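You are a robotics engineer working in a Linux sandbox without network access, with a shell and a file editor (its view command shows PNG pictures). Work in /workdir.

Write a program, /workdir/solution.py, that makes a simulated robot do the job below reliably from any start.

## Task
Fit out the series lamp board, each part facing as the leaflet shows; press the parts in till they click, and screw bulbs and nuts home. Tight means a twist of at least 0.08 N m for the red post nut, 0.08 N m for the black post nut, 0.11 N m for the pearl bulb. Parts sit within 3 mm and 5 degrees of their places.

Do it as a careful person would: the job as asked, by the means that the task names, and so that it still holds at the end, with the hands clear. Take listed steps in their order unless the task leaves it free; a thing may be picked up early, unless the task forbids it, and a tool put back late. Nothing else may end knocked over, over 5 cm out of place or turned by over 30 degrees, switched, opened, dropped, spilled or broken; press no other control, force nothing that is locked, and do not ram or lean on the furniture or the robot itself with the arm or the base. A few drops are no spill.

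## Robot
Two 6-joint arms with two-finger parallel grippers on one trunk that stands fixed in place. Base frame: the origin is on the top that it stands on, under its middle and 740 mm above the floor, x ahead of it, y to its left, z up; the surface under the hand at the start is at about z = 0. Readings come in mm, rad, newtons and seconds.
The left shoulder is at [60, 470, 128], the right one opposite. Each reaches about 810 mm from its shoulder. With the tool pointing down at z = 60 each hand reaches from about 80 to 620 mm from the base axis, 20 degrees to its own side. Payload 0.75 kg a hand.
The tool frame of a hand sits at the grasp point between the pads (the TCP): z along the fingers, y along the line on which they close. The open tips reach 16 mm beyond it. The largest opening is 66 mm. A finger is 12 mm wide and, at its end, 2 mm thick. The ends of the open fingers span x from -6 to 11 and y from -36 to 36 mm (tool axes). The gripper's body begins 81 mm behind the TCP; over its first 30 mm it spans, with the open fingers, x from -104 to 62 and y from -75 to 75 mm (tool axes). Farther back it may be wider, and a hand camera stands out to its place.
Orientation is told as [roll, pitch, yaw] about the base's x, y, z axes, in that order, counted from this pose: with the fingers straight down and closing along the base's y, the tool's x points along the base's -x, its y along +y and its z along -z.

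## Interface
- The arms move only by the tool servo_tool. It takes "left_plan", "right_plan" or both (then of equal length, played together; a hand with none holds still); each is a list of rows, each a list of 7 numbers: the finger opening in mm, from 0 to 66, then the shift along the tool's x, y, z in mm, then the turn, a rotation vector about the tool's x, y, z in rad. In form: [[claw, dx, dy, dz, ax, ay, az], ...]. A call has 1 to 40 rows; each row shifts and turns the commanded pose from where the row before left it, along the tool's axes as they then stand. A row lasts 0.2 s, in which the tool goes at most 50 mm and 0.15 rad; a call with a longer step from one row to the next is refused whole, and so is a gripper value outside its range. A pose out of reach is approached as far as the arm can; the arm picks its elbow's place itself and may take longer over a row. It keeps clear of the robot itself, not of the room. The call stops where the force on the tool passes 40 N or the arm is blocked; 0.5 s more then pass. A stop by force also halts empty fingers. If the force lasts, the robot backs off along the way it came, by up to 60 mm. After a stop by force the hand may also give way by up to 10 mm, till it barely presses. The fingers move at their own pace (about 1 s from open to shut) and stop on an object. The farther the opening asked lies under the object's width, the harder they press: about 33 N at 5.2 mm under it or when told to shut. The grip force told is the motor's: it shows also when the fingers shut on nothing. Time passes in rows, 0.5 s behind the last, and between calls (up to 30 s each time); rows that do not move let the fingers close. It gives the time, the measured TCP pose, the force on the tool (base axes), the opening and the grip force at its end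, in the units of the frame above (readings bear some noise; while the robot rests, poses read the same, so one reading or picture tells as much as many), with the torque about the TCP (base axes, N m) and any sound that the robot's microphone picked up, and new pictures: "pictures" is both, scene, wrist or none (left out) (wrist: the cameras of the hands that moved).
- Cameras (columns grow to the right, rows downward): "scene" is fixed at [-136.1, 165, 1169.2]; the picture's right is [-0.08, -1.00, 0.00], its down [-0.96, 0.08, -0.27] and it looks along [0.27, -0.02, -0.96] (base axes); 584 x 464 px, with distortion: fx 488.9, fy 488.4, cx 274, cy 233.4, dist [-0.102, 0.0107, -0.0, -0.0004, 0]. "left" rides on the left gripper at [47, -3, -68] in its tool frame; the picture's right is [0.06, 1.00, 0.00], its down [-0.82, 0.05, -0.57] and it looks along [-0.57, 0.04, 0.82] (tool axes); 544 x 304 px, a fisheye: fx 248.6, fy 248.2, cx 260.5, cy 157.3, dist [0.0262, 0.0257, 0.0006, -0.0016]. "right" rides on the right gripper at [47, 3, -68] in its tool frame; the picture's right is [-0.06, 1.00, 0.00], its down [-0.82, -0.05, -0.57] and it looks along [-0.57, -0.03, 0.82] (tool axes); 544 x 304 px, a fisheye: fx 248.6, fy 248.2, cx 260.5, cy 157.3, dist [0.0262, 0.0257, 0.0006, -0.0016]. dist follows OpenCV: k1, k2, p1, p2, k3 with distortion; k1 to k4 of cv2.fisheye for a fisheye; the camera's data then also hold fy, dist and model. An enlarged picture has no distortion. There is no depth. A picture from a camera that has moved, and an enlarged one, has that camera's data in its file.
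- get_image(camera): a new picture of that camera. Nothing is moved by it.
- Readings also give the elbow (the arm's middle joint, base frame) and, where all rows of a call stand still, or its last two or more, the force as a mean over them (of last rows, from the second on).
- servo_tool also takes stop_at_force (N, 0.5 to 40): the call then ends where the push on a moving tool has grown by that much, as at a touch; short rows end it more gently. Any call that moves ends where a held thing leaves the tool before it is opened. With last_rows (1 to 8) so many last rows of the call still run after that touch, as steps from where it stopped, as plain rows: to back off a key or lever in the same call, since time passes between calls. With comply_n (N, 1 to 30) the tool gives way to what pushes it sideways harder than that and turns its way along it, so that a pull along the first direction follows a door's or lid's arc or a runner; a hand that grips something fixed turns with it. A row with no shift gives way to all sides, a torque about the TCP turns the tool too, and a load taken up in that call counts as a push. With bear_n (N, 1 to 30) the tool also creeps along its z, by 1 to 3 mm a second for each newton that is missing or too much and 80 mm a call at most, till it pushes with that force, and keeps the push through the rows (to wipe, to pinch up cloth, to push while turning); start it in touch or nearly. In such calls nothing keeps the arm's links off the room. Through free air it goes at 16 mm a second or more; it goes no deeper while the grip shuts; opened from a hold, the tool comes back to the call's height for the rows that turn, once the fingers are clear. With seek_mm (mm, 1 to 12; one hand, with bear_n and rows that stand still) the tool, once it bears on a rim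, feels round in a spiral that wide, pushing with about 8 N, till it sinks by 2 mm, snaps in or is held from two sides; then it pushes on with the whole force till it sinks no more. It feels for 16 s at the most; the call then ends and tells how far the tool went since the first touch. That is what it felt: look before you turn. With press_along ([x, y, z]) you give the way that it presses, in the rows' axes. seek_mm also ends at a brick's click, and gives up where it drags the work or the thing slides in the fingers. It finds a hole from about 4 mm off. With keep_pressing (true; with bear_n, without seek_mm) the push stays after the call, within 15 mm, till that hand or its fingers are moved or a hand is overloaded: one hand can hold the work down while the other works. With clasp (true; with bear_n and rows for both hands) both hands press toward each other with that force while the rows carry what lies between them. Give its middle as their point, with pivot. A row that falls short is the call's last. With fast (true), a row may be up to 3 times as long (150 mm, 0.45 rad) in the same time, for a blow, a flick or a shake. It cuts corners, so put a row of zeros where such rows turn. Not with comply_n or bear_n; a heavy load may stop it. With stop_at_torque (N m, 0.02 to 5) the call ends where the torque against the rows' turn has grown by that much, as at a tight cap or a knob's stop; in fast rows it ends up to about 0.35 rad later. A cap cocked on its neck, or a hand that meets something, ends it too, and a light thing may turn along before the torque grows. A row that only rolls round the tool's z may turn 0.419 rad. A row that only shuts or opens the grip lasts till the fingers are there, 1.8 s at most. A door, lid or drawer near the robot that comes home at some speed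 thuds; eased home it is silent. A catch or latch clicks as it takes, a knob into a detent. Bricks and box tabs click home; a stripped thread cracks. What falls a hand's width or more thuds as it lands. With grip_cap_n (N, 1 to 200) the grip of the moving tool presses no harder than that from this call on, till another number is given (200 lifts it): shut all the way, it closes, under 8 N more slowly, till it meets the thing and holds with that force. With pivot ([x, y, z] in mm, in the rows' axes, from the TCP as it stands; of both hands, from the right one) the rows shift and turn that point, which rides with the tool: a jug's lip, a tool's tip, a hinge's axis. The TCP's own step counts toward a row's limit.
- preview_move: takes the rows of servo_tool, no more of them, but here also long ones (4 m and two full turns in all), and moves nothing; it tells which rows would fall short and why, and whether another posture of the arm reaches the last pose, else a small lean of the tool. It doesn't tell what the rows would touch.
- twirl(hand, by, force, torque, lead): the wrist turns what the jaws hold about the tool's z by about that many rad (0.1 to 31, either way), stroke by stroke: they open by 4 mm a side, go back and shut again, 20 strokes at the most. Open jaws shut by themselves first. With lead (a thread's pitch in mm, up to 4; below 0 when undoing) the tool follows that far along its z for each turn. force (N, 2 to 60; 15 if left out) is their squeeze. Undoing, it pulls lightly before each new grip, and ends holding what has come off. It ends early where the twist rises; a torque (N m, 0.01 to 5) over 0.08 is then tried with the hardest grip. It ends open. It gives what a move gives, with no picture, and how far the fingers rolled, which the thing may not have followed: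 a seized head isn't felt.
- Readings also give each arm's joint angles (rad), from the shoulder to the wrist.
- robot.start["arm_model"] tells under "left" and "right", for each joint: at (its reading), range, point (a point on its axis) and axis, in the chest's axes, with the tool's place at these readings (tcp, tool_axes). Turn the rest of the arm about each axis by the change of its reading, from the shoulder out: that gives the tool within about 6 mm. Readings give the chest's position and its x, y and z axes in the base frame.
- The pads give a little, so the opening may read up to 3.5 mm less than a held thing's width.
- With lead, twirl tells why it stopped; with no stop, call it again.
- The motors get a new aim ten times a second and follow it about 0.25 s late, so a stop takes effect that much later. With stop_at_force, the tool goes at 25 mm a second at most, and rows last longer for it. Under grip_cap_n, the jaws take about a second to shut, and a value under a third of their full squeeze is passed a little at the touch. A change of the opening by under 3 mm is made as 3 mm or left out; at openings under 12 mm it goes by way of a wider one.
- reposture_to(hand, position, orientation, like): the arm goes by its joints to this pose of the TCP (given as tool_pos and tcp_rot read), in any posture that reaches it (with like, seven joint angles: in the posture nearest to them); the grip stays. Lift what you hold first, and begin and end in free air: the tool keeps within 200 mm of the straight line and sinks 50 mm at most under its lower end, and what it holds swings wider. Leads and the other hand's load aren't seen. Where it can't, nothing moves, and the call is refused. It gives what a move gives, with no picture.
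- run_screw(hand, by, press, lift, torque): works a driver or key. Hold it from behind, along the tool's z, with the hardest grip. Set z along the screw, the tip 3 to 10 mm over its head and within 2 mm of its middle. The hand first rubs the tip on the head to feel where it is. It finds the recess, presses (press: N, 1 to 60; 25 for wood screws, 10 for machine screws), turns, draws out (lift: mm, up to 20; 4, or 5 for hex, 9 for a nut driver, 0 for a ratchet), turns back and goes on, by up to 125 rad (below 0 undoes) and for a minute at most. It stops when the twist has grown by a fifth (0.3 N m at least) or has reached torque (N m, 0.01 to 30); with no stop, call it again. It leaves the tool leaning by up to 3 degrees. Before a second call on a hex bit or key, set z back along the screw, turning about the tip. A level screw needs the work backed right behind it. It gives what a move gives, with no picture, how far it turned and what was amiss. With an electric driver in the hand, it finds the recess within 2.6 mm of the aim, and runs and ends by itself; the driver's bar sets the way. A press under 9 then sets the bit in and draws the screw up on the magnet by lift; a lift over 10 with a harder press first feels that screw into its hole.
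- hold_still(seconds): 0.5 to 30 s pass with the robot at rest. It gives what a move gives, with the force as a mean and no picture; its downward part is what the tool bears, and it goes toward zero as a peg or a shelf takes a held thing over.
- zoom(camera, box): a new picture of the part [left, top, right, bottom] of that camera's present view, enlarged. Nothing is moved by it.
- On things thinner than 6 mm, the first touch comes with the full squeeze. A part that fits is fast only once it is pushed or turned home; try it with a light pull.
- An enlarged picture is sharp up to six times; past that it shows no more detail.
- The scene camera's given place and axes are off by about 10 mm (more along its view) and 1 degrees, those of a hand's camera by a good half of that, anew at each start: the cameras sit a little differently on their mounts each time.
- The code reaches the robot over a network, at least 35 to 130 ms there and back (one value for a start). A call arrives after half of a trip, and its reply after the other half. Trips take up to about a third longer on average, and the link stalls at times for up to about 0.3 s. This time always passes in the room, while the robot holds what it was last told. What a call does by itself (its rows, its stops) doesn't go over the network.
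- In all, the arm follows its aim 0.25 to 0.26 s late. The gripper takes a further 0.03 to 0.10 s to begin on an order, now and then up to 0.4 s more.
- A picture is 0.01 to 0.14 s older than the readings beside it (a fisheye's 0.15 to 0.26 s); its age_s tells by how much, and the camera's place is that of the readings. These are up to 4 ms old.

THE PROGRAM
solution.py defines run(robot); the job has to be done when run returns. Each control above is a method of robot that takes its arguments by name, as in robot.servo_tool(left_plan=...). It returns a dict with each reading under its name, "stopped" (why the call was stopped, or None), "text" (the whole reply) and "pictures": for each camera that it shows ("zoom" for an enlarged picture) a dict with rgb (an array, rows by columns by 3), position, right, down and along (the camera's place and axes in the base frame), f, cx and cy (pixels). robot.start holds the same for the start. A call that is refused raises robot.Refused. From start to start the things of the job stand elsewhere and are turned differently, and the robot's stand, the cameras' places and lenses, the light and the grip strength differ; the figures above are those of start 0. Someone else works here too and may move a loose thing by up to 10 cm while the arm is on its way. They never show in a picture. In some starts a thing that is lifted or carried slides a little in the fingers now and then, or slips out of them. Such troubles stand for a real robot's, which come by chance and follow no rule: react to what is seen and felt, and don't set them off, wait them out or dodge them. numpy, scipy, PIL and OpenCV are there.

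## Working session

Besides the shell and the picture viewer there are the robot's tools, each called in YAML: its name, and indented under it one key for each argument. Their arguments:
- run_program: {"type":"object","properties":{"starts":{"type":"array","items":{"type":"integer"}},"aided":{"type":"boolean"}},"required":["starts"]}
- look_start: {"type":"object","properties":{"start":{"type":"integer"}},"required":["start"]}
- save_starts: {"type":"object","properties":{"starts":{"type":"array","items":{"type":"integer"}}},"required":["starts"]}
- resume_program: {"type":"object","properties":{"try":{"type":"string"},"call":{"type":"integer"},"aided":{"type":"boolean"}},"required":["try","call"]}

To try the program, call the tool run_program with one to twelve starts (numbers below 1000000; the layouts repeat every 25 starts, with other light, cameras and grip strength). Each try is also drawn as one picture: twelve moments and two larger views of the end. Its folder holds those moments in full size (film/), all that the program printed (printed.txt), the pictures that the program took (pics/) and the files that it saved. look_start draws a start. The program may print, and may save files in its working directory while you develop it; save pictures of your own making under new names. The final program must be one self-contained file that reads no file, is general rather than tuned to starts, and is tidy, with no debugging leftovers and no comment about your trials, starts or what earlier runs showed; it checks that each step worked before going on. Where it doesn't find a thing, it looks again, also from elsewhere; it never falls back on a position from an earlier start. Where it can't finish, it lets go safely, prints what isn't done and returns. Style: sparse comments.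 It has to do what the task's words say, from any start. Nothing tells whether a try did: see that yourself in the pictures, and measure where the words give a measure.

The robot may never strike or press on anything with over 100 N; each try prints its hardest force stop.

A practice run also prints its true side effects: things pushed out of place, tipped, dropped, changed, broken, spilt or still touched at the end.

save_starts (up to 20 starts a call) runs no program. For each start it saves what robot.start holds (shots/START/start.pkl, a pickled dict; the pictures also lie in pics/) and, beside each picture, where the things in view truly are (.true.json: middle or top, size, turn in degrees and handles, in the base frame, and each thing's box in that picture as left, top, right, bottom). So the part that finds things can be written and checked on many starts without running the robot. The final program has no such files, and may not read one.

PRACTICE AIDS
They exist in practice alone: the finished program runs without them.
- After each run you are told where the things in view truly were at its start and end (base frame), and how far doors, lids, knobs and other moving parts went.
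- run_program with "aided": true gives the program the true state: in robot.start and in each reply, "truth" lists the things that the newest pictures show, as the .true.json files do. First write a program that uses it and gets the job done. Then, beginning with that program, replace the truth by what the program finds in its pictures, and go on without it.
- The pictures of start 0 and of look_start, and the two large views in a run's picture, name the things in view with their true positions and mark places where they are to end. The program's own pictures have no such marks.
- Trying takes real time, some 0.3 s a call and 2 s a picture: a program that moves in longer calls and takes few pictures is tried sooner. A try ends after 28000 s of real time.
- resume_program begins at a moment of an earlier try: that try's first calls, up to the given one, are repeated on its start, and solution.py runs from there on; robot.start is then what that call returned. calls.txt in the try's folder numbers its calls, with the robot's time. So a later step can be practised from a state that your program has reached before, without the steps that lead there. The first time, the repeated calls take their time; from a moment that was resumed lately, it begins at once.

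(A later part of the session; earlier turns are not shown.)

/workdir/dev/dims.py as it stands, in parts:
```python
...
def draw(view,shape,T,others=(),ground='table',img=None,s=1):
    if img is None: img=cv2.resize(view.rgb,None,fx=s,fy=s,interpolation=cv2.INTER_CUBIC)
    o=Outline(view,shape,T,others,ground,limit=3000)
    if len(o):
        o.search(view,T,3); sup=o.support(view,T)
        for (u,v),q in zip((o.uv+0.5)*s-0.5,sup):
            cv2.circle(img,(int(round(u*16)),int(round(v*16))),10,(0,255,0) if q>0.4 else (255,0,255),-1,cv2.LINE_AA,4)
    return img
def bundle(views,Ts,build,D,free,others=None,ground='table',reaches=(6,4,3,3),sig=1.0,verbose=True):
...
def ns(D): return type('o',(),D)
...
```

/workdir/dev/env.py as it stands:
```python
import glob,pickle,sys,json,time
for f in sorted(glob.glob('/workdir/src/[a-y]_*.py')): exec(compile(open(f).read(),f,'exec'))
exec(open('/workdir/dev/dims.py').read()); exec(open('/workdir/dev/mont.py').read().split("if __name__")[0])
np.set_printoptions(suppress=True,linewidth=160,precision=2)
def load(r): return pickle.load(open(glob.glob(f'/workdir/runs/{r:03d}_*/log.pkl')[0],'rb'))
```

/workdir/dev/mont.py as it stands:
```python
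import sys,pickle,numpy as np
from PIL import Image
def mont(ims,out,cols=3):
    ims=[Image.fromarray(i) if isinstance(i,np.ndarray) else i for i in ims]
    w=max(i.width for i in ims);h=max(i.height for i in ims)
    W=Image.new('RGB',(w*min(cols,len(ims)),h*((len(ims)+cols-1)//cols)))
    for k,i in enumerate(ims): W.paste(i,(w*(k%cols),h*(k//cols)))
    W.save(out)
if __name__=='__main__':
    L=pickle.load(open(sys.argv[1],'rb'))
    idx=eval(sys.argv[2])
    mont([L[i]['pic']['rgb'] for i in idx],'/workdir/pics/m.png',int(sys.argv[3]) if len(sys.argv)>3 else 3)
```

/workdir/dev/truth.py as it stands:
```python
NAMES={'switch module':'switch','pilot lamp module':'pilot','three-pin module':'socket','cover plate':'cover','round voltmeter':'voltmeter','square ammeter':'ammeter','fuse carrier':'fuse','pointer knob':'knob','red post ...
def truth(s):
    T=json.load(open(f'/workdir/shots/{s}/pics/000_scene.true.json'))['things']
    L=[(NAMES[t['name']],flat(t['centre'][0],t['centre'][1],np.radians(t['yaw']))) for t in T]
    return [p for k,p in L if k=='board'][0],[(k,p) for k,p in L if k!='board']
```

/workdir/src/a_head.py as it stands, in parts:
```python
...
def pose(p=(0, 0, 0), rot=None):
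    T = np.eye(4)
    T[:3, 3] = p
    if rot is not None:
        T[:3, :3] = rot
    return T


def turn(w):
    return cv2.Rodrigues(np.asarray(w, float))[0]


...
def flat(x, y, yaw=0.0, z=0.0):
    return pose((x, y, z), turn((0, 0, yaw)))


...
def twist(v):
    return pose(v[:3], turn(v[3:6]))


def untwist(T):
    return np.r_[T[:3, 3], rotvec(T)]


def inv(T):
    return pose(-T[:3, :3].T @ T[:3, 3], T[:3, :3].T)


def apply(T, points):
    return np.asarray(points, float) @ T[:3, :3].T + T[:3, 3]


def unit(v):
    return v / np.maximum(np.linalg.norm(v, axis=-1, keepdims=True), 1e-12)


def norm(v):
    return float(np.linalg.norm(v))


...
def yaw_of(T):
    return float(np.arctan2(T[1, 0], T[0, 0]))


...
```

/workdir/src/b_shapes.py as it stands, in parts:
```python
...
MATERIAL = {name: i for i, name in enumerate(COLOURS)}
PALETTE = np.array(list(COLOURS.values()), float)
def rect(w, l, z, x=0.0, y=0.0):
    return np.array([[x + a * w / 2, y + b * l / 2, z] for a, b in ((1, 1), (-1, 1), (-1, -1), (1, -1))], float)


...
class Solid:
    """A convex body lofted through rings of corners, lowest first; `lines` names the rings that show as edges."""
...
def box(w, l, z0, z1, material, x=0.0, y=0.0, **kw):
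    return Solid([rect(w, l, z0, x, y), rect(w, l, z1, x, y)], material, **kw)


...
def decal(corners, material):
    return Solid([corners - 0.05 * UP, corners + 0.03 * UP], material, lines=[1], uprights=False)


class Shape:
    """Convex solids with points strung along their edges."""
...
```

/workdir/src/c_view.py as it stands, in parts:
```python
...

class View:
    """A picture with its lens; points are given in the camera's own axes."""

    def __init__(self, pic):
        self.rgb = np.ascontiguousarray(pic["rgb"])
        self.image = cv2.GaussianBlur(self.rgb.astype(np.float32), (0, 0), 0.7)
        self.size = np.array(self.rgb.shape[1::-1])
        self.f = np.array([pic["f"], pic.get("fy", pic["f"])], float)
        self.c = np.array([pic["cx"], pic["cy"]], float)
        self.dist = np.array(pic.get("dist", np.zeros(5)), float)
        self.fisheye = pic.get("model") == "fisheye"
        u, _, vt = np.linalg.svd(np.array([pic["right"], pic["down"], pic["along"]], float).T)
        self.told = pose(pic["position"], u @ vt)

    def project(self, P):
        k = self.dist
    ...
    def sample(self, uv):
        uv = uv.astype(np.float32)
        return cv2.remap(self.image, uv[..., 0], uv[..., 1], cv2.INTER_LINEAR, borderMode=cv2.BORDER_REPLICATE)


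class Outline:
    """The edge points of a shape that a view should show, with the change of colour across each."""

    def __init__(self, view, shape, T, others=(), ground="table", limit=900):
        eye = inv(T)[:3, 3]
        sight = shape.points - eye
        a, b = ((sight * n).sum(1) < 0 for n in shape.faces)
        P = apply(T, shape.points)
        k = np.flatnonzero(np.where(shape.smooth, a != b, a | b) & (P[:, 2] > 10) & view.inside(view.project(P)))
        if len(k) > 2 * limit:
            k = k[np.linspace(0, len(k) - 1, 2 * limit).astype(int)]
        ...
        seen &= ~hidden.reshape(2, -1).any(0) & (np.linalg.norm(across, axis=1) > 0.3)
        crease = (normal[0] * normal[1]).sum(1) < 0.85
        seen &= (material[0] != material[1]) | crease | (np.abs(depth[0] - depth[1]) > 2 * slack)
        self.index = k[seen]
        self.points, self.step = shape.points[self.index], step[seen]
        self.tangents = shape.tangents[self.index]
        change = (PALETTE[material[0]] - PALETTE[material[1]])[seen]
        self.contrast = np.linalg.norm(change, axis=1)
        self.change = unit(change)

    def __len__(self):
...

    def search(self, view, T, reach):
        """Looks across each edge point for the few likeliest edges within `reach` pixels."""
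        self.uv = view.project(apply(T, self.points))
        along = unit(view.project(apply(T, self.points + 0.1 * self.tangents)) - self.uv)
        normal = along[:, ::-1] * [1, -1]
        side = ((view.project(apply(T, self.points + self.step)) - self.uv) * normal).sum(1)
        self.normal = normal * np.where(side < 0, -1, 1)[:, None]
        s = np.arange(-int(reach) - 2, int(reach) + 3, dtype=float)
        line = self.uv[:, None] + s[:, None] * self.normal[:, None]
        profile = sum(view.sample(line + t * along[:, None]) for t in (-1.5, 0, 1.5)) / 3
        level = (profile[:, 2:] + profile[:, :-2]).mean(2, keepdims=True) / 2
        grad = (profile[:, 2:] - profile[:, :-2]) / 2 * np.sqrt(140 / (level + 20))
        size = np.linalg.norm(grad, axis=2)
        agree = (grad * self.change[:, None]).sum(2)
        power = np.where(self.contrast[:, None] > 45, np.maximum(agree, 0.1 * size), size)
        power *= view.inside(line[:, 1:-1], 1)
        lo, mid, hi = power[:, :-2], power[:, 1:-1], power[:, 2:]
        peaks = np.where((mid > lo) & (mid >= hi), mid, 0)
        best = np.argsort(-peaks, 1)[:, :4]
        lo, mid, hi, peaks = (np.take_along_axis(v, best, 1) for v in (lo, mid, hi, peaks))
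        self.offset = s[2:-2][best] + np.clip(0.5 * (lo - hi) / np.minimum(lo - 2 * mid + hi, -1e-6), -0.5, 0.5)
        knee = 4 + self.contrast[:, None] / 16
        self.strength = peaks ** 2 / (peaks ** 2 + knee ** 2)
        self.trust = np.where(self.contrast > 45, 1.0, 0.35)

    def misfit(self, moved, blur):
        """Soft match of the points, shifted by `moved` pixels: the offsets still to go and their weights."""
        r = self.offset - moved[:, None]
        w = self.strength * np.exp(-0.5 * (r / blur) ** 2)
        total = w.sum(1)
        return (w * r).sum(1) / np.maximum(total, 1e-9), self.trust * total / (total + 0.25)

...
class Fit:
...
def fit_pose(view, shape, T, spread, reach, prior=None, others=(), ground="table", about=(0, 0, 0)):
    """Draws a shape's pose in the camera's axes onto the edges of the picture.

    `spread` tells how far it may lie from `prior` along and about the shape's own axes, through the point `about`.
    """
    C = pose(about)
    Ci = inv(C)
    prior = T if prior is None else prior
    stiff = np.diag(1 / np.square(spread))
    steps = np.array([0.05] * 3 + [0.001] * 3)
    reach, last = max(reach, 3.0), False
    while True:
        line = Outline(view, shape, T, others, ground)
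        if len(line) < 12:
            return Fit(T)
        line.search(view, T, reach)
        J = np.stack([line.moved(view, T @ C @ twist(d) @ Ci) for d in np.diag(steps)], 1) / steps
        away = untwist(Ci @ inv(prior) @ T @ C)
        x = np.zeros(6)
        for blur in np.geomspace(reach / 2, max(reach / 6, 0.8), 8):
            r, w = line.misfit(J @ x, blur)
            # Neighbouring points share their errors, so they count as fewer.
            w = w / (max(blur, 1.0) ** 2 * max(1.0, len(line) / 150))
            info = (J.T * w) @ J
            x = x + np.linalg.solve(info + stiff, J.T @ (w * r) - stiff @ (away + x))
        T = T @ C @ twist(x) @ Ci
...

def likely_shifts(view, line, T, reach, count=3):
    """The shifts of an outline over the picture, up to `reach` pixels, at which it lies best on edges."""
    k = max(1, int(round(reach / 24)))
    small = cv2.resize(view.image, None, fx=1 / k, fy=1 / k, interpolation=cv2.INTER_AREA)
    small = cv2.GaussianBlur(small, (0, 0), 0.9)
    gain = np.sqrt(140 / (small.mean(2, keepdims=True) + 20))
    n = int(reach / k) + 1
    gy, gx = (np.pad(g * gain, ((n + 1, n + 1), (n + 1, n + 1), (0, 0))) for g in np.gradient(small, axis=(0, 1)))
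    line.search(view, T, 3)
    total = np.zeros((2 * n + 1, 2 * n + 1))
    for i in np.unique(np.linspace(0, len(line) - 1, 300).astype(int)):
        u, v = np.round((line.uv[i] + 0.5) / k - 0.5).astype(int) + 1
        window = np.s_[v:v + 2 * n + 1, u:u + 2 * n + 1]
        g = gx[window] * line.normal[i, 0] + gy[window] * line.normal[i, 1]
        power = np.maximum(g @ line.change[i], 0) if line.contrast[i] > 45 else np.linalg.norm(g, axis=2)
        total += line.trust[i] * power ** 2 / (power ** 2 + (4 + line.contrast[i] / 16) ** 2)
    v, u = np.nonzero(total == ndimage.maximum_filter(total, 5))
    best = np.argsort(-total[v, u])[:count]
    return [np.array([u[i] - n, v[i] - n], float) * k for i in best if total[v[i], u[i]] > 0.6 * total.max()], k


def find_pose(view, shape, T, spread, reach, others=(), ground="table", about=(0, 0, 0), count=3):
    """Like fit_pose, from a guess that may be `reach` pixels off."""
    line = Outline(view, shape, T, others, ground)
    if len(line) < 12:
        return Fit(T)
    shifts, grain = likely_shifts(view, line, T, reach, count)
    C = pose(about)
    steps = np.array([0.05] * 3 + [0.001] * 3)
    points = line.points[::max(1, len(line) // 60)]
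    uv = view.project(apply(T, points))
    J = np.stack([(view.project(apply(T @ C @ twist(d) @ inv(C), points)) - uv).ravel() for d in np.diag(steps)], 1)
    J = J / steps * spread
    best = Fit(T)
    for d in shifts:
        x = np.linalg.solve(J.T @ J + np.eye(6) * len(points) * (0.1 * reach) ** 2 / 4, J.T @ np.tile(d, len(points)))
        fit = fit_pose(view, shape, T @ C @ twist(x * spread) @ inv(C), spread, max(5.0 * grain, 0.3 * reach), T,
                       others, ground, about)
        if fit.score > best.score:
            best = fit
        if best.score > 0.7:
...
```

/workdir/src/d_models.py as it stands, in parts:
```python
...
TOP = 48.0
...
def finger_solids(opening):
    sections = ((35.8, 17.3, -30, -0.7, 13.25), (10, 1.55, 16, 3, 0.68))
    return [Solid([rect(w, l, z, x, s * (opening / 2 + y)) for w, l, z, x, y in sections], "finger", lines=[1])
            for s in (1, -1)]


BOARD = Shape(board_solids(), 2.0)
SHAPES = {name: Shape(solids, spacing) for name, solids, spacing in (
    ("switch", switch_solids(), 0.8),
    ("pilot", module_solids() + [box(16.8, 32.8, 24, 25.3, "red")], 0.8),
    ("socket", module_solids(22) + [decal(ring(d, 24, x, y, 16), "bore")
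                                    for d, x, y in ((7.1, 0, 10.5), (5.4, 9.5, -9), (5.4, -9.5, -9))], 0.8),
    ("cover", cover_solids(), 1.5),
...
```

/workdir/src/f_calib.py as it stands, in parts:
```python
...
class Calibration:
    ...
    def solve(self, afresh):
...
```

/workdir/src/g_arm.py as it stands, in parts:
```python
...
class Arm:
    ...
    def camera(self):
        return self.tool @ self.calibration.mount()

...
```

View /workdir/pics/m.png

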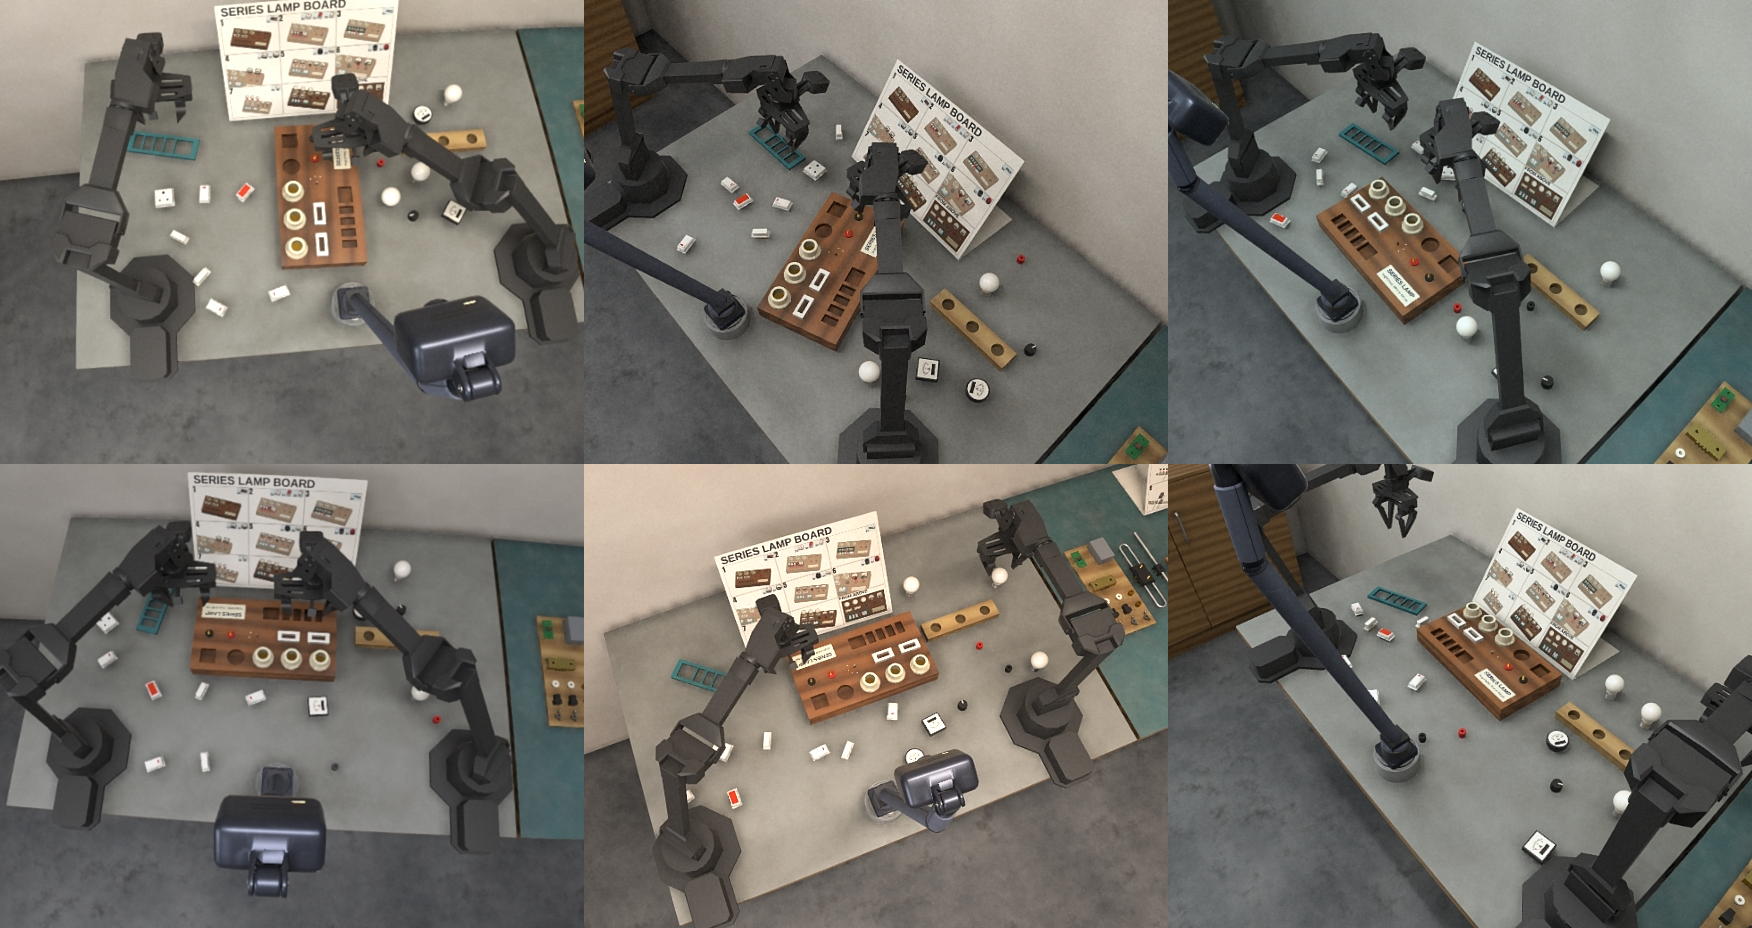

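```bash
cd /workdir && cat > src/i_detect.py <<'E'
# ---------------------------------------------------------------- finding things in a picture

TABLE = np.array([[-70.0, -650.0], [690.0, 650.0]])


def on_plane(view, camera, uv, z=0.0):
    """Where the pixels' rays meet the level z; far away for rays that miss it."""
    rays = view.rays(uv) @ camera[:3, :3].T
    return camera[:3, 3] + rays * ((z - camera[2, 3]) / np.minimum(rays[:, 2], -1e-3))[:, None]


def from_above(view, camera, z, cell):
    """The picture laid out on the level z over the table: its colours, which cells are in view, and their places."""
    x, y = np.meshgrid(*(np.arange(a, b, cell) for a, b in TABLE.T), indexing="ij")
    places = np.stack([x, y, np.full_like(x, z)], -1)
    P = apply(inv(camera), places)
    uv = view.project(P)
    return view.sample(uv), view.inside(uv) & (P[..., 2] > 0.3 * np.linalg.norm(P, axis=-1)), places


def table_colour(view, camera):
    colours, seen, _ = from_above(view, camera, 0.0, 8.0)
    colours = colours[seen]
    grey = colours[(colours.max(1) < 1.45 * colours.min(1)) & (colours.mean(1) > 55) & (colours.mean(1) < 200)]
    return np.median(grey, 0) if len(grey) > 20 else PALETTE[MATERIAL["table"]]


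def find_board(view, camera, shape, others=()):
    """The board's fit in the camera's axes, sought all over the table by the colour of its wood."""
    cell = 5.0
    colours, seen, places = from_above(view, camera, TOP, cell)
    r, g, b = np.moveaxis(colours / table_colour(view, camera), -1, 0)
    wood = seen & (r > 1.25 * g) & (r > 1.4 * b) & (r < 2.6 * g)
    bare = seen & (np.abs(np.log((r + 0.01) / (b + 0.01))) < 0.15) & (g > 0.7) & (g < 1.3)
    votes = wood.astype(np.float32) - bare
    grid = np.stack(np.meshgrid(*[np.arange(-42, 43) * cell] * 2, indexing="ij"), -1)
    best = (0.0, np.eye(4))
    for yaw in np.arange(0, np.pi, np.pi / 60):
        inside = (np.abs(grid @ turn((0, 0, yaw))[:2, :2]) < (180, 100)).all(-1)
        total = cv2.filter2D(votes, -1, inside.astype(np.float32), borderType=cv2.BORDER_CONSTANT)
        k = np.unravel_index(total.argmax(), total.shape)
        if total[k] > best[0]:
            best = (total[k], flat(*places[k][:2], yaw))
    guesses = [inv(camera) @ best[1] @ flat(0, 0, yaw) for yaw in (0, np.pi)]
    reach = 45 * view.f[0] / max(norm(guesses[0][:3, 3]), 100)
    fits = [find_pose(view, shape, T, np.array([30, 30, 20, 0.03, 0.03, 0.08]), reach, others, about=(0, 0, TOP))
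            for T in guesses]
    return max(fits, key=lambda fit: fit.score)


E
cat > dev/t15.py <<'E'
exec(open('/workdir/dev/env.py').read()); exec(open('/workdir/dev/truth.py').read())
for s in range(20):
    d=pickle.load(open(f'shots/{s}/start.pkl','rb')); B,L=truth(s); v=View(d['pictures']['scene']); t=time.time()
    f=find_board(v,v.told,BOARD); e=untwist(inv(B)@v.told@f.T)*[1,1,1,57.3,57.3,57.3]
    print(s,round(f.score,2),f.count,e,round(time.time()-t,1))
E
python3 dev/t15.py
```

```text
0 0.72 1651 [  0.16 -25.63  16.99  -0.86   0.14   0.19] 0.5
1 0.69 1610 [-13.16   6.07  18.48   0.04  -0.06  -0.45] 0.5
2 0.81 1674 [-7.01  8.14  0.13  0.57  0.34 -0.27] 0.5
3 0.79 1657 [ 14.02  -6.77 -13.27  -0.15  -0.14   0.15] 0.5
4 0.76 1629 [-8.65 -5.59 21.68  0.39  0.12  1.19] 0.5
5 0.7 1633 [-10.44  14.83   1.25   0.68  -0.3   -0.05] 0.5
6 0.77 1676 [ 3.71 -5.35 25.53  0.55 -0.81 -0.79] 0.5
7 0.79 1658 [-2.02 14.34  4.57  0.37 -0.   -0.2 ] 0.5
8 0.81 1712 [-3.7  18.24 10.75  1.72  0.28  0.55] 0.5
9 0.57 1679 [-1.99  0.84 -8.05  0.35 -0.36 -0.1 ] 0.5
10 0.75 1686 [ 15.21  19.27 -12.38   0.48   0.42   1.16] 0.5
11 0.46 1647 [  0.32 -11.96  11.29  -0.42  -0.51  -0.36] 0.5
12 0.79 1684 [13.61  2.52 24.82  0.45 -0.78  1.07] 0.4
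13 0.78 1632 [-3.63 -0.34 -0.25  0.45 -0.09  0.35] 0.4
14 0.73 1606 [ 5.8  -5.2  13.42 -0.51  0.08 -1.05] 0.4
15 0.71 1645 [ 4.92  1.12 -3.92  0.09 -0.16 -0.15] 0.3
16 0.76 1690 [-14.33  -0.57   4.77   0.22   0.76  -0.06] 0.3
17 0.79 1643 [-4.43 13.03  6.24  0.93 -0.02 -0.18] 0.4
18 0.79 1688 [  6.34   8.23 -13.31   0.01   0.01  -0.49] 0.3
19 0.56 1682 [ 18.35 -10.02  16.67   0.41  -0.4   -0.47] 0.4
```

```bash
cd /workdir && cat > dev/t16.py <<'E'
exec(open('/workdir/dev/env.py').read()); exec(open('/workdir/dev/truth.py').read())
ims=[]
for s in range(20):
    d=pickle.load(open(f'shots/{s}/start.pkl','rb')); B,L=truth(s); v=View(d['pictures']['scene'])
    f=find_board(v,v.told,BOARD); cam=B@inv(f.T)
    c=v.image/table_colour(v,cam); m=(c.min(2)>1.38).astype(np.uint8); m=cv2.morphologyEx(m,cv2.MORPH_CLOSE,np.ones((3,3)))
    n,lab,st,_=cv2.connectedComponentsWithStats(m); fill=[(st[i,4],i) for i in range(1,n)]; k=max(fill)[1]
    h=cv2.convexHull(np.argwhere(lab==k)[:,::-1].astype(np.float32))
    q=cv2.approxPolyN(h,4)[0].reshape(-1,2)
    G=on_plane(v,cam,q); o=np.argsort(G[:,0]); bot=G[o[:2]]; bot=bot[np.argsort(bot[:,1])]; top=q[o[2:]][np.argsort(G[o[2:],1])]
    r=least_squares(lambda x:(v.project(apply(inv(cam),bot+[x[0],0,x[1]]))-top).ravel(),[100,250])
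    print(s,bot[:,:2].ravel().round(),'W',round(norm(bot[1]-bot[0])),r.x.round(),round(r.cost**.5,1),'board',B[:2,3],round(np.degrees(yaw_of(B))))
    im=v.rgb.copy(); cv2.polylines(im,[q.astype(np.int32)],True,(0,255,0)); ims.append(im[::2,::2].copy() if 0 else cv2.resize(im,None,fx=.55,fy=.55,interpolation=cv2.INTER_AREA))
mont(ims,'pics/m.png',5)
E
python3 dev/t16.py
```

```text
0 [ 518. -167.  512.  257.] W 425 [151. 256.] 7.7 board [276.  49.] -2
1 [ 522. -195.  534.  226.] W 421 [144. 274.] 1.9 board [325.  42.] -90
2 [ 368. -120.  774.  976.] W 1169 [ 43532429. -32017338.] 121.3 board [257.  16.] -89
3 [ 838. -214.  279. -118.] W 567 [ 64363867. -89556939.] 222.9 board [271.  71.] -90
4 [ 846. -749.  843. -584.] W 165 [ 37461756. -38947537.] 127.0 board [325. -60.] -90
5 [ 881. -523.  971.  107.] W 636 [ 5888. -5090.] 134.0 board [313. -53.] -95
6 [ 418. -177.  780.  902.] W 1139 [ 3546. -2315.] 80.7 board [264. -66.] 22
7 [ 533. -264.  531.  520.] W 784 [1368. -789.] 71.9 board [322. -70.] -88
8 [ 956. -481.  901. -380.] W 114 [-831.  954.] 67.8 board [196.  53.] -93
9 [349. -87. 774. 506.] W 730 [ 1927. -1375.] 104.6 board [333. -45.] -86
10 [ 620. -182.  461.  235.] W 447 [201. 203.] 27.0 board [368.  53.] 90
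11 [395. 100. 845. 709.] W 757 [-315.  808.] 41.4 board [325.  40.] -90
12 [ 566. -163.  513.  253.] W 420 [150. 262.] 12.6 board [330.  42.] -92
13 [ 384. -114.  793.  625.] W 845 [ 29927648. -26088469.] 128.8 board [325. -60.] -90
14 [ 522. -173.  516.  248.] W 421 [138. 275.] 17.4 board [344.  24.] -90
15 [ 539. -286.  526.  134.] W 421 [151. 265.] 2.9 board [316. -75.] -89
16 [780. 421. 932. 584.] W 223 [ 39795. -39043.] 156.2 board [359. -80.] 90
17 [ 353.  -28.  989. 1389.] W 1554 [ 3888. -1379.] 64.2 board [368. 116.] -94
18 [ 358. -243.  853.  678.] W 1046 [396.  43.] 37.1 board [328. -65.] -89
19 [ 298. -162.  768.  454.] W 775 [379. 250.] 94.6 board [325. -60.] -90
```

```bash
cd /workdir
python3 - <<'E'
import re
p='/workdir/src/c_view.py'; s=open(p).read()
a=s.index('def likely_shifts'); 
s=s[:a]+'''def likely_shifts(view, line, T, reach, count=3):
    """The shifts of an outline over the picture, up to `reach` pixels, at which it lies best on edges."""
    grain = max(1, int(round(reach / 12)))
    slopes = view.slopes(grain)
    line.place(view, T)
    k = np.unique(np.linspace(0, len(line) - 1, 160).astype(int))
    steps = np.arange(-int(reach / grain) - 1, int(reach / grain) + 2)
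    u, v = np.round((line.uv[k] + 0.5) / grain - 0.5).astype(int).T
    u = np.clip(u[:, None, None] + steps[None, None, :], 0, slopes.shape[1] - 1)
    v = np.clip(v[:, None, None] + steps[None, :, None], 0, slopes.shape[0] - 1)
    weights = (line.normal[k, :, None] * line.change[k, None, :]).reshape(-1, 6).astype(np.float32)
    power = np.einsum("kvuc,kc->kvu", slopes[v, u], weights)
    power = np.where(line.contrast[k, None, None] > 45, np.maximum(power, 0), power) ** 2
    total = np.tensordot(line.trust[k], power / (power + (4 + line.contrast[k, None, None] / 16) ** 2), 1)
    total /= line.trust[k].sum()
    v, u = np.nonzero((total == ndimage.maximum_filter(total, 3)) & (total >= 0.6 * total.max()))
    best = np.argsort(-total[v, u])[:count]
    return [(total[v[i], u[i]], steps[[u[i], v[i]]] * float(grain)) for i in best], grain


def shifted(view, line, T, pixels, spread, about):
    """The least unlikely change of the pose T that moves its outline by so many pixels."""
    C = pose(about)
    points = line.points[::max(1, len(line) // 40)]
    uv = view.project(apply(T, points))
    J = np.stack([(view.project(apply(T @ C @ twist(d) @ inv(C), points)) - uv).ravel() for d in np.diag(NUDGE)], 1)
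    J = J / NUDGE * spread
    loose = len(points) * (1 + 0.05 * norm(pixels)) ** 2
    x = np.linalg.solve(J.T @ J + loose * np.eye(6), J.T @ np.tile(pixels, len(points)))
    return T @ C @ twist(x * spread) @ inv(C)


def find_pose(view, shape, T, spread, reach, others=(), ground="table", about=(0, 0, 0), count=3):
    """Like fit_pose, from a guess that may be `reach` pixels off."""
    line = Outline(view, shape, T, others, ground, 200)
    if len(line) < 12:
        return Fit(T)
    shifts, grain = likely_shifts(view, line, T, reach, count)
    best = Fit(T)
    for _, pixels in shifts:
        start = shifted(view, line, T, pixels, spread, about)
        fit = fit_pose(view, shape, start, spread, max(4.0 * grain, 0.3 * reach), T, others, ground, about)
        if fit.score > best.score:
            best = fit
        if best.score > 0.68:
            break
    return best


'''
s=s.replace('''class View:
''','''NUDGE = np.array([0.05] * 3 + [0.001] * 3)


class View:
''')
s=s.replace('''        self.told = pose(pic["position"], u @ vt)
''','''        self.told = pose(pic["position"], u @ vt)
        self.layers = {}
''')
s=s.replace('''borderMode=cv2.BORDER_REPLICATE)
''','''borderMode=cv2.BORDER_REPLICATE)

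    def slopes(self, grain):
        """The change of colour along columns and rows, in a picture `grain` times as coarse."""
        if grain not in self.layers:
            small = cv2.resize(self.image, None, fx=1 / grain, fy=1 / grain, interpolation=cv2.INTER_AREA)
            small = cv2.GaussianBlur(small, (0, 0), 0.8)
            gain = np.sqrt(140 / (small.mean(2, keepdims=True) + 20))
            layer = np.concatenate(np.gradient(small, axis=(1, 0)), 2) * gain
            layer[[0, -1]] = layer[:, [0, -1]] = 0
            self.layers[grain] = layer
        return self.layers[grain]
''')
s=s.replace('''        self.change = unit(change)
''','''        self.change = np.where(self.contrast[:, None] > 45, unit(change), 3 ** -0.5)
        self.trust = np.where(self.contrast > 45, 1.0, 0.35)
''')
s=s.replace('''    def search(self, view, T, reach):
        """Looks across each edge point for the few likeliest edges within `reach` pixels."""
        self.uv''','''    def place(self, view, T):
        self.uv''')
s=s.replace('''        self.normal = normal * np.where(side < 0, -1, 1)[:, None]
''','''        self.normal = normal * np.where(side < 0, -1, 1)[:, None]
        return along

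    def search(self, view, T, reach):
        """Looks across each edge point for the few likeliest edges within `reach` pixels."""
        along = self.place(view, T)
''')
s=s.replace('''        self.trust = np.where(self.contrast > 45, 1.0, 0.35)

    def misfit''','''
    def misfit''')
s=s.replace('''    steps = np.array([0.05] * 3 + [0.001] * 3)
    reach, last''','''    reach, last''').replace("for d in np.diag(steps)], 1) / steps\n        away","for d in np.diag(NUDGE)], 1) / NUDGE\n        away")
open(p,'w').write(s)
E
cat > dev/t11.py <<'E'
exec(open('/workdir/dev/env.py').read())
L=load(10)
for i,e in enumerate(L):
    if e['tag'] in('far','near','held','done') :
        v=View(e['pic']); k=e['kind']; T=e['T0']; t=time.time()
        fing=(Shape(finger_solids(e['op']),0.7),inv(e['mount']))
        f=find_pose(v,SHAPES[k],T,np.array([5,5,6,.01,.01,.1]),10*v.f[0]/norm(T[:3,3]),[fing],'table' if e['tag']!='done' else 'wood',(0,0,18))
        print(i,e['tag'],k,round(f.score,2),untwist(inv(T)@f.T)*[1,1,1,57,57,57],round(time.time()-t,2))
E
python3 dev/t11.py; python3 dev/t15.py | awk '{printf "%s ", $2}'
```

```text
0 far switch 0.79 [ 0.41 -1.53  0.97 -0.3  -0.31  0.65] 0.04
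1 near switch 0.81 [ 0.26  0.08 -0.11 -0.41 -0.29 -0.  ] 0.05
2 held switch 0.68 [ 0.38 -0.92 -0.11 -0.39  0.04 -0.3 ] 0.08
5 held switch 0.67 [-0.04 -0.04 -0.11 -0.09  0.08 -0.07] 0.12
9 done switch 0.77 [ 0.22  0.11  0.4  -0.38 -0.47  0.65] 0.05
10 far fuse 0.82 [ 0.57  2.16 -0.73 -0.9  -0.14  0.29] 0.04
11 near fuse 0.74 [ 0.23 -0.21 -0.85 -0.95 -0.12  0.01] 0.03
12 held fuse 0.37 [ 3.08  6.85 -7.84  0.34 -0.68  0.28] 0.06
15 held fuse 0.59 [ 0.02  7.7  -8.8   2.57  0.08  0.05] 0.02
19 done fuse 0.43 [-3.11  3.56 -2.38  0.27 -0.41  0.23] 0.06
20 far ammeter 0.64 [  5.89   4.72 -10.4   -1.59  -0.57  -0.24] 0.08
21 near ammeter 0.58 [ 2.43  1.84 -6.89 -1.33 -0.68 -0.16] 0.09
22 held ammeter 0.61 [-0.11  1.69 -8.11 -1.14 -0.55  0.05] 0.09
25 held ammeter 0.37 [ 3.41  0.92 -6.41 -1.43 -0.04  0.02] 0.09
29 done ammeter 0.56 [-0.07  0.14 -1.08 -1.83  0.24  0.06] 0.04
30 far knob 0.54 [-2.2   0.2  -8.48  0.7   1.15 -1.17] 0.03
31 near knob 0.5 [-0.3  -0.81  1.69  0.82  1.17  0.39] 0.03
32 held knob 0.74 [0.28 1.31 0.64 0.87 1.01 0.89] 0.03
35 held knob 0.71 [ 0.33  0.04  0.14 -0.32  0.29  0.64] 0.03
39 done knob 0.18 [-2.41  1.86  0.91  0.76 -0.19  2.5 ] 0.03
0.72 0.69 0.81 0.79 0.76 0.7 0.77 0.79 0.81 0.57 0.75 0.46 0.79 0.78 0.73 0.71 0.76 0.79 0.79 0.56 
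```

```bash
cd /workdir && cat dev/t8.py; python3 - <<'E'
import pickle
for r in (4,5):
    import glob
    L=pickle.load(open(glob.glob(f'/workdir/runs/{r:03d}_*/log.pkl')[0],'rb'))
    print(r,[(i,e.get('tag',e.get('name'))) for i,e in enumerate(L) if 'pic' in e][:70])
E
```

```text
exec(open('/workdir/dev/env.py').read())
L4=load(4);L5=load(5); r=np.radians
J=dict(switch=([L4[2],L5[6]],flat(308,330,r(-95)),['fw','fl','pw']),pilot=([L4[6],L5[7]],flat(303,230,r(47)),['fw','fl','pl']),three=([L4[4],L5[8]],flat(307,432,r(-89)),['fw','fl','pw']),
 fuse=([(L4[8],flat(202,397,r(58))),L5[9]],flat(99,347,r(135)),['fw']),cover=([L4[10],L5[10],L5[11]],flat(457,435,r(-104)),[]),volt=([L5[14],L5[20]],flat(475,-248,r(-60)),['pd']),
 amm=([L5[15],L5[23]],flat(202,-280,r(-36)),['d']),knob=([L5[16],L5[23]],flat(206,-181,r(6)),['d']),nut=([L5[18],L5[22]],flat(271,-342,0),['z']),bulb=([L5[19],L5[21]],flat(513,-328,0),['r']))
ims=[]
for k in sys.argv[1:]:
    ls,P,fixed=J[k]; b,d=PD[k]; sh=b(d); V=[];Ts=[]
    for l in ls:
        l,Pl=l if isinstance(l,tuple) else (l,P)
        v=View(l['pic']); f=find_pose(v,sh,inv(v.told)@Pl,np.array([15,15,10,.05,.05,.05]),170,about=(0,0,15),count=6)
        f=fit_pose(v,sh,f.T,np.array([15,15,10,.05,.05,.05]),20,about=(0,0,15))
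        V.append(v);Ts.append(f.T)
    print(k,end=': '); d2,Ts=bundle(V,Ts,b,d,[n for n in d if n not in fixed],reaches=(24,16,12,8,6,4,3),sig=1.0)
    ims+=[draw(v,b(d2),T) for v,T in zip(V,Ts)][-2:]
mont(ims,'/workdir/pics/m.png',4)
4 [(0, 'scene'), (1, 'full'), (2, 'z'), (3, 'full'), (4, 'z'), (5, 'full'), (6, 'z'), (7, 'full'), (8, 'z'), (9, 'full'), (10, 'z'), (11, 'full'), (12, 'z'), (13, 'full'), (14, 'z'), (15, 'full'), (16, 'z')]
5 [(0, 'scene'), (1, 'board'), (2, 'above'), (3, 'boardz'), (4, 'boardz'), (5, 'boardz'), (6, 'switch'), (7, 'pilot'), (8, 'three'), (9, 'fuse'), (10, 'cover'), (11, 'cover'), (12, 'board'), (13, 'holder'), (14, 'volt'), (15, 'amm'), (16, 'knob'), (17, 'red'), (18, 'black'), (19, 'bulb'), (20, 'volt'), (21, 'bulb'), (22, 'black'), (23, 'amm')]
```

```bash
cd /workdir && cat > dev/t17.py <<'E'
exec(open('/workdir/dev/env.py').read())
L=load(10); L5=load(5); r=np.radians; ims=[]
def m_amm2(D):
    g=ns(D); return Shape([box(38,38,0,g.z1,'black',lines=[],uprights=False),Solid([rect(g.d,g.d,g.z1),rect(g.d,g.d,g.z2),rect(g.td,g.td,g.z3)],'black',lines=[0,1,2]),decal(rect(g.dd,g.dd,g.z3),'cream'),box(g.bw,g.bl,g.z3,g.z4,'black',0,g.by)],0.6)
def go(name,b,d,fixed,items):
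    sh=b(d); V=[];Ts=[];O=[]
    for e,T in items:
        v=View(e['pic']); o=[(Shape(finger_solids(e['op']),0.7),inv(e['mount']))] if 'op' in e else []
        if T is None: T=e['T0']; sp=[5,5,8,.02,.02,.1]; re=50
        else: T=inv(v.told)@T if T[2,2]>.99 else T; sp=[15,15,10,.05,.05,.05]; re=170
        f=find_pose(v,sh,T,np.array(sp),re,o,about=(0,0,15),count=6); f=fit_pose(v,sh,f.T,np.array(sp),12,others=o,about=(0,0,15))
        V.append(v);Ts.append(f.T);O.append(o)
    print(name,end=': '); d2,Ts=bundle(V,Ts,b,d,[n for n in d if n not in fixed],O,reaches=(12,8,6,4,3),sig=1.0)
    print([round(fit_pose(v,b(d2),T,np.array([1,1,1,.01,.01,.01]),3,others=o).score,2) for v,T,o in zip(V,Ts,O)])
    return [draw(v,b(d2),T,o) for v,T,o in zip(V,Ts,O)]
A=flat(202,-280,r(-36))
ims+=go('amm',m_amm2,dict(z1=12,d=48,z2=24.3,td=46.6,z3=25,dd=43.5,bw=26,bl=7.8,by=-11.8,z4=25.8),['d','z3'],[(L5[15],A),(L5[23],A),(L[21],None),(L[29],None),(L[23],L[23]['T']),(L[20],None)])[1:5]
K=flat(206,-181,r(6))
ims+=go('knob',m_knob,dict(d=26,z1=11.4,td=23.2,z2=18,mw=2.3,ml=9.5,my=6.8),['z2','d'],[(L5[16],K),(L[31],None),(L[32],None),(L[33],L[33]['T']),(L[30],None)])[:4]
mont(ims,'pics/m.png',4)
E
python3 dev/t17.py
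```

```text
Traceback (most recent call last):
  File "/workdir/dev/t17.py", line 17, in <module>
    ims+=go('amm',m_amm2,dict(z1=12,d=48,z2=24.3,td=46.6,z3=25,dd=43.5,bw=26,bl=7.8,by=-11.8,z4=25.8),['d','z3'],[(L5[15],A),(L5[23],A),(L[21],None),(L[29],None),(L[23],L[23]['T']),(L[20],None)])[1:5]
         ~~^^^^^^^^^^^^^^^^^^^^^^^^^^^^^^^^^^^^^^^^^^^^^^^^^^^^^^^^^^^^^^^^^^^^^^^^^^^^^^^^^^^^^^^^^^^^^^^^^^^^^^^^^^^^^^^^^^^^^^^^^^^^^^^^^^^^^^^^^^^^^^^^^^^^^^^^^^^^^^^^^^^^^^^^^^^^^^^^^^^^^^^^
  File "/workdir/dev/t17.py", line 8, in go
    v=View(e['pic']); o=[(Shape(finger_solids(e['op']),0.7),inv(e['mount']))] if 'op' in e else []
                                                                ~^^^^^^^^^
KeyError: 'mount'
```

```bash
cd /workdir && sed -i "s/if 'op' in e else/if 'mount' in e else/" dev/t17.py && python3 dev/t17.py
```

```text
amm: z1=10.95? z2=24.07? td=45.21? dd=43.99? bw=26.08? bl=7.70 by=-11.89 z4=25.80
rms [0.29 0.28 0.22 0.21 0.28 0.23]
[0.54, 0.6, 0.49, 0.49, 0.56, 0.52]
knob: z1=8.39? td=22.97 mw=2.31 ml=9.52 my=6.64
rms [0.52 0.46 0.51 0.3  0.44]
[0.63, 0.56, 0.76, 0.49, 0.55]
```

View /workdir/pics/m.png

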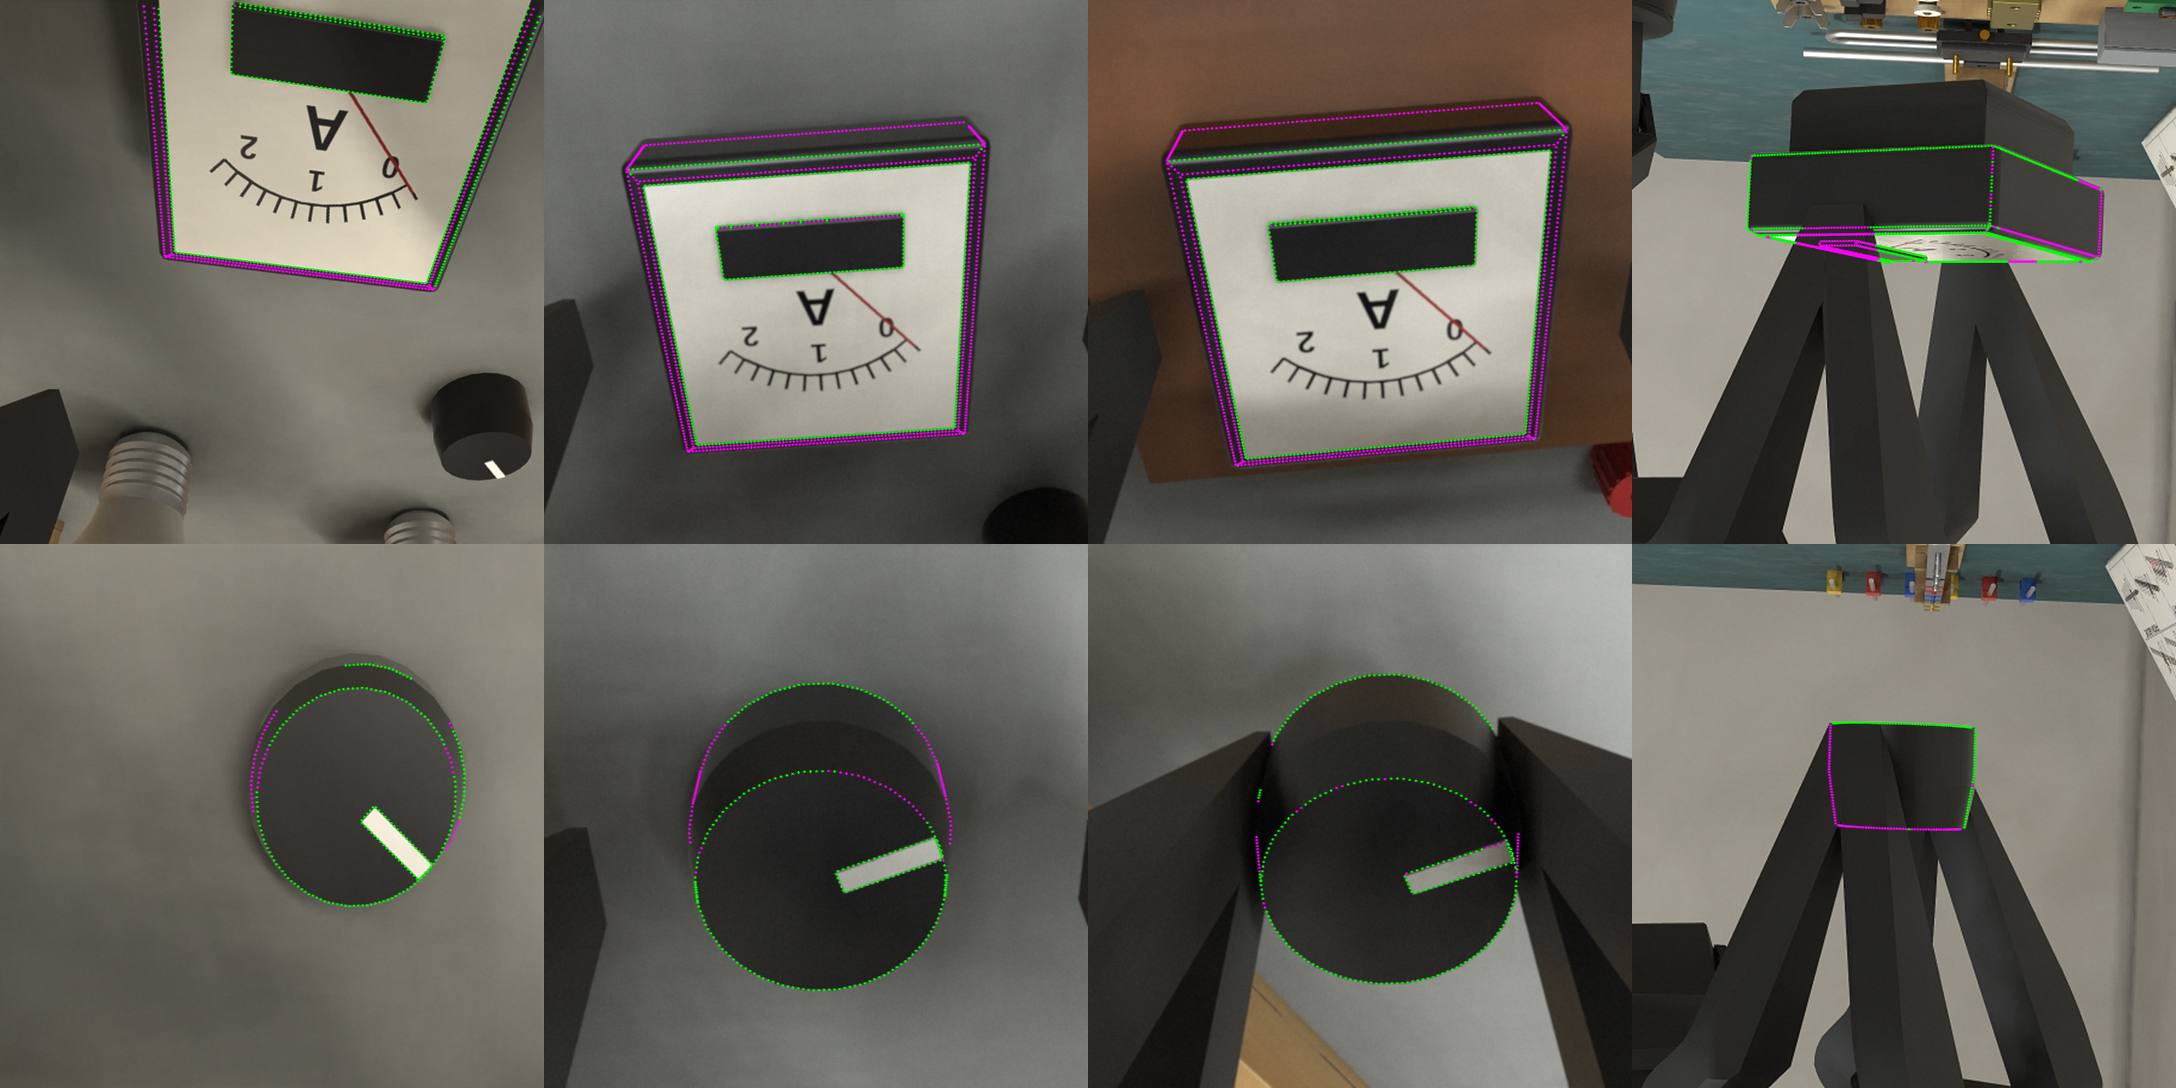

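```bash
cd /workdir && python3 - <<'E'
s=open('/workdir/dev/t17.py').read()
s=s[:s.index("ims+=go('amm'")]+'''
def m_amm3(D):
    g=ns(D); return Shape([box(38,38,0,g.z1,'black',lines=[],uprights=False),box(g.d,g.d,g.z1,g.z2,'black'),decal(rect(g.dd,g.dd,g.z3),'cream'),box(g.bw,g.bl,g.z3,g.z4,'black',0,g.by)],0.6)
for dd in (42,42.8):
  k=dd/44
  im=go('amm',m_amm3,dict(z1=11,d=47.8,z2=24.7,z3=25,dd=dd,bw=26.08*k,bl=7.7*k,by=-11.9*k,z4=25.8),['d','z3'],[(L5[15],A),(L5[23],A),(L[21],None),(L[29],None),(L[23],L[23]['T']),(L[20],None),(L[22],None)])
V=flat(475,-248,r(-60))
for dd in (42,43.8):
  k=dd/44
  go('volt',m_volt,dict(pd=42,z1=11,d=50.4,z2=23.7,td=48.3,z3=25,dd=dd,bw=26.08*k,bl=7.7*k,by=-11.9*k,z4=25.8),['d','z3','pd'],[(L5[14],V),(L5[20],V)])
mont(im[:4],'pics/m.png',4)
'''
open('/workdir/dev/t17.py','w').write(s)
E
python3 dev/t17.py
```

```text
amm: z1=10.62 z2=24.15 dd=42.83 bw=25.53 bl=7.78 by=-11.43 z4=25.06
rms [0.33 0.52 0.44 0.43 0.52 0.33 0.43]
[0.76, 0.83, 0.76, 0.75, 0.54, 0.81, 0.8]
amm: z1=10.62 z2=24.15 dd=42.83 bw=25.54 bl=7.78 by=-11.43 z4=25.06
rms [0.33 0.52 0.45 0.43 0.52 0.34 0.43]
[0.76, 0.83, 0.76, 0.75, 0.54, 0.81, 0.8]
volt: z1=11.77 z2=23.63 td=48.33 dd=43.84 bw=26.04 bl=7.78 by=-11.75 z4=25.67
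rms [0.31 0.58]
[0.87, 0.7]
volt: z1=11.77 z2=23.63 td=48.33 dd=43.84 bw=26.04 bl=7.78 by=-11.75 z4=25.67
rms [0.31 0.58]
[0.87, 0.7]
```

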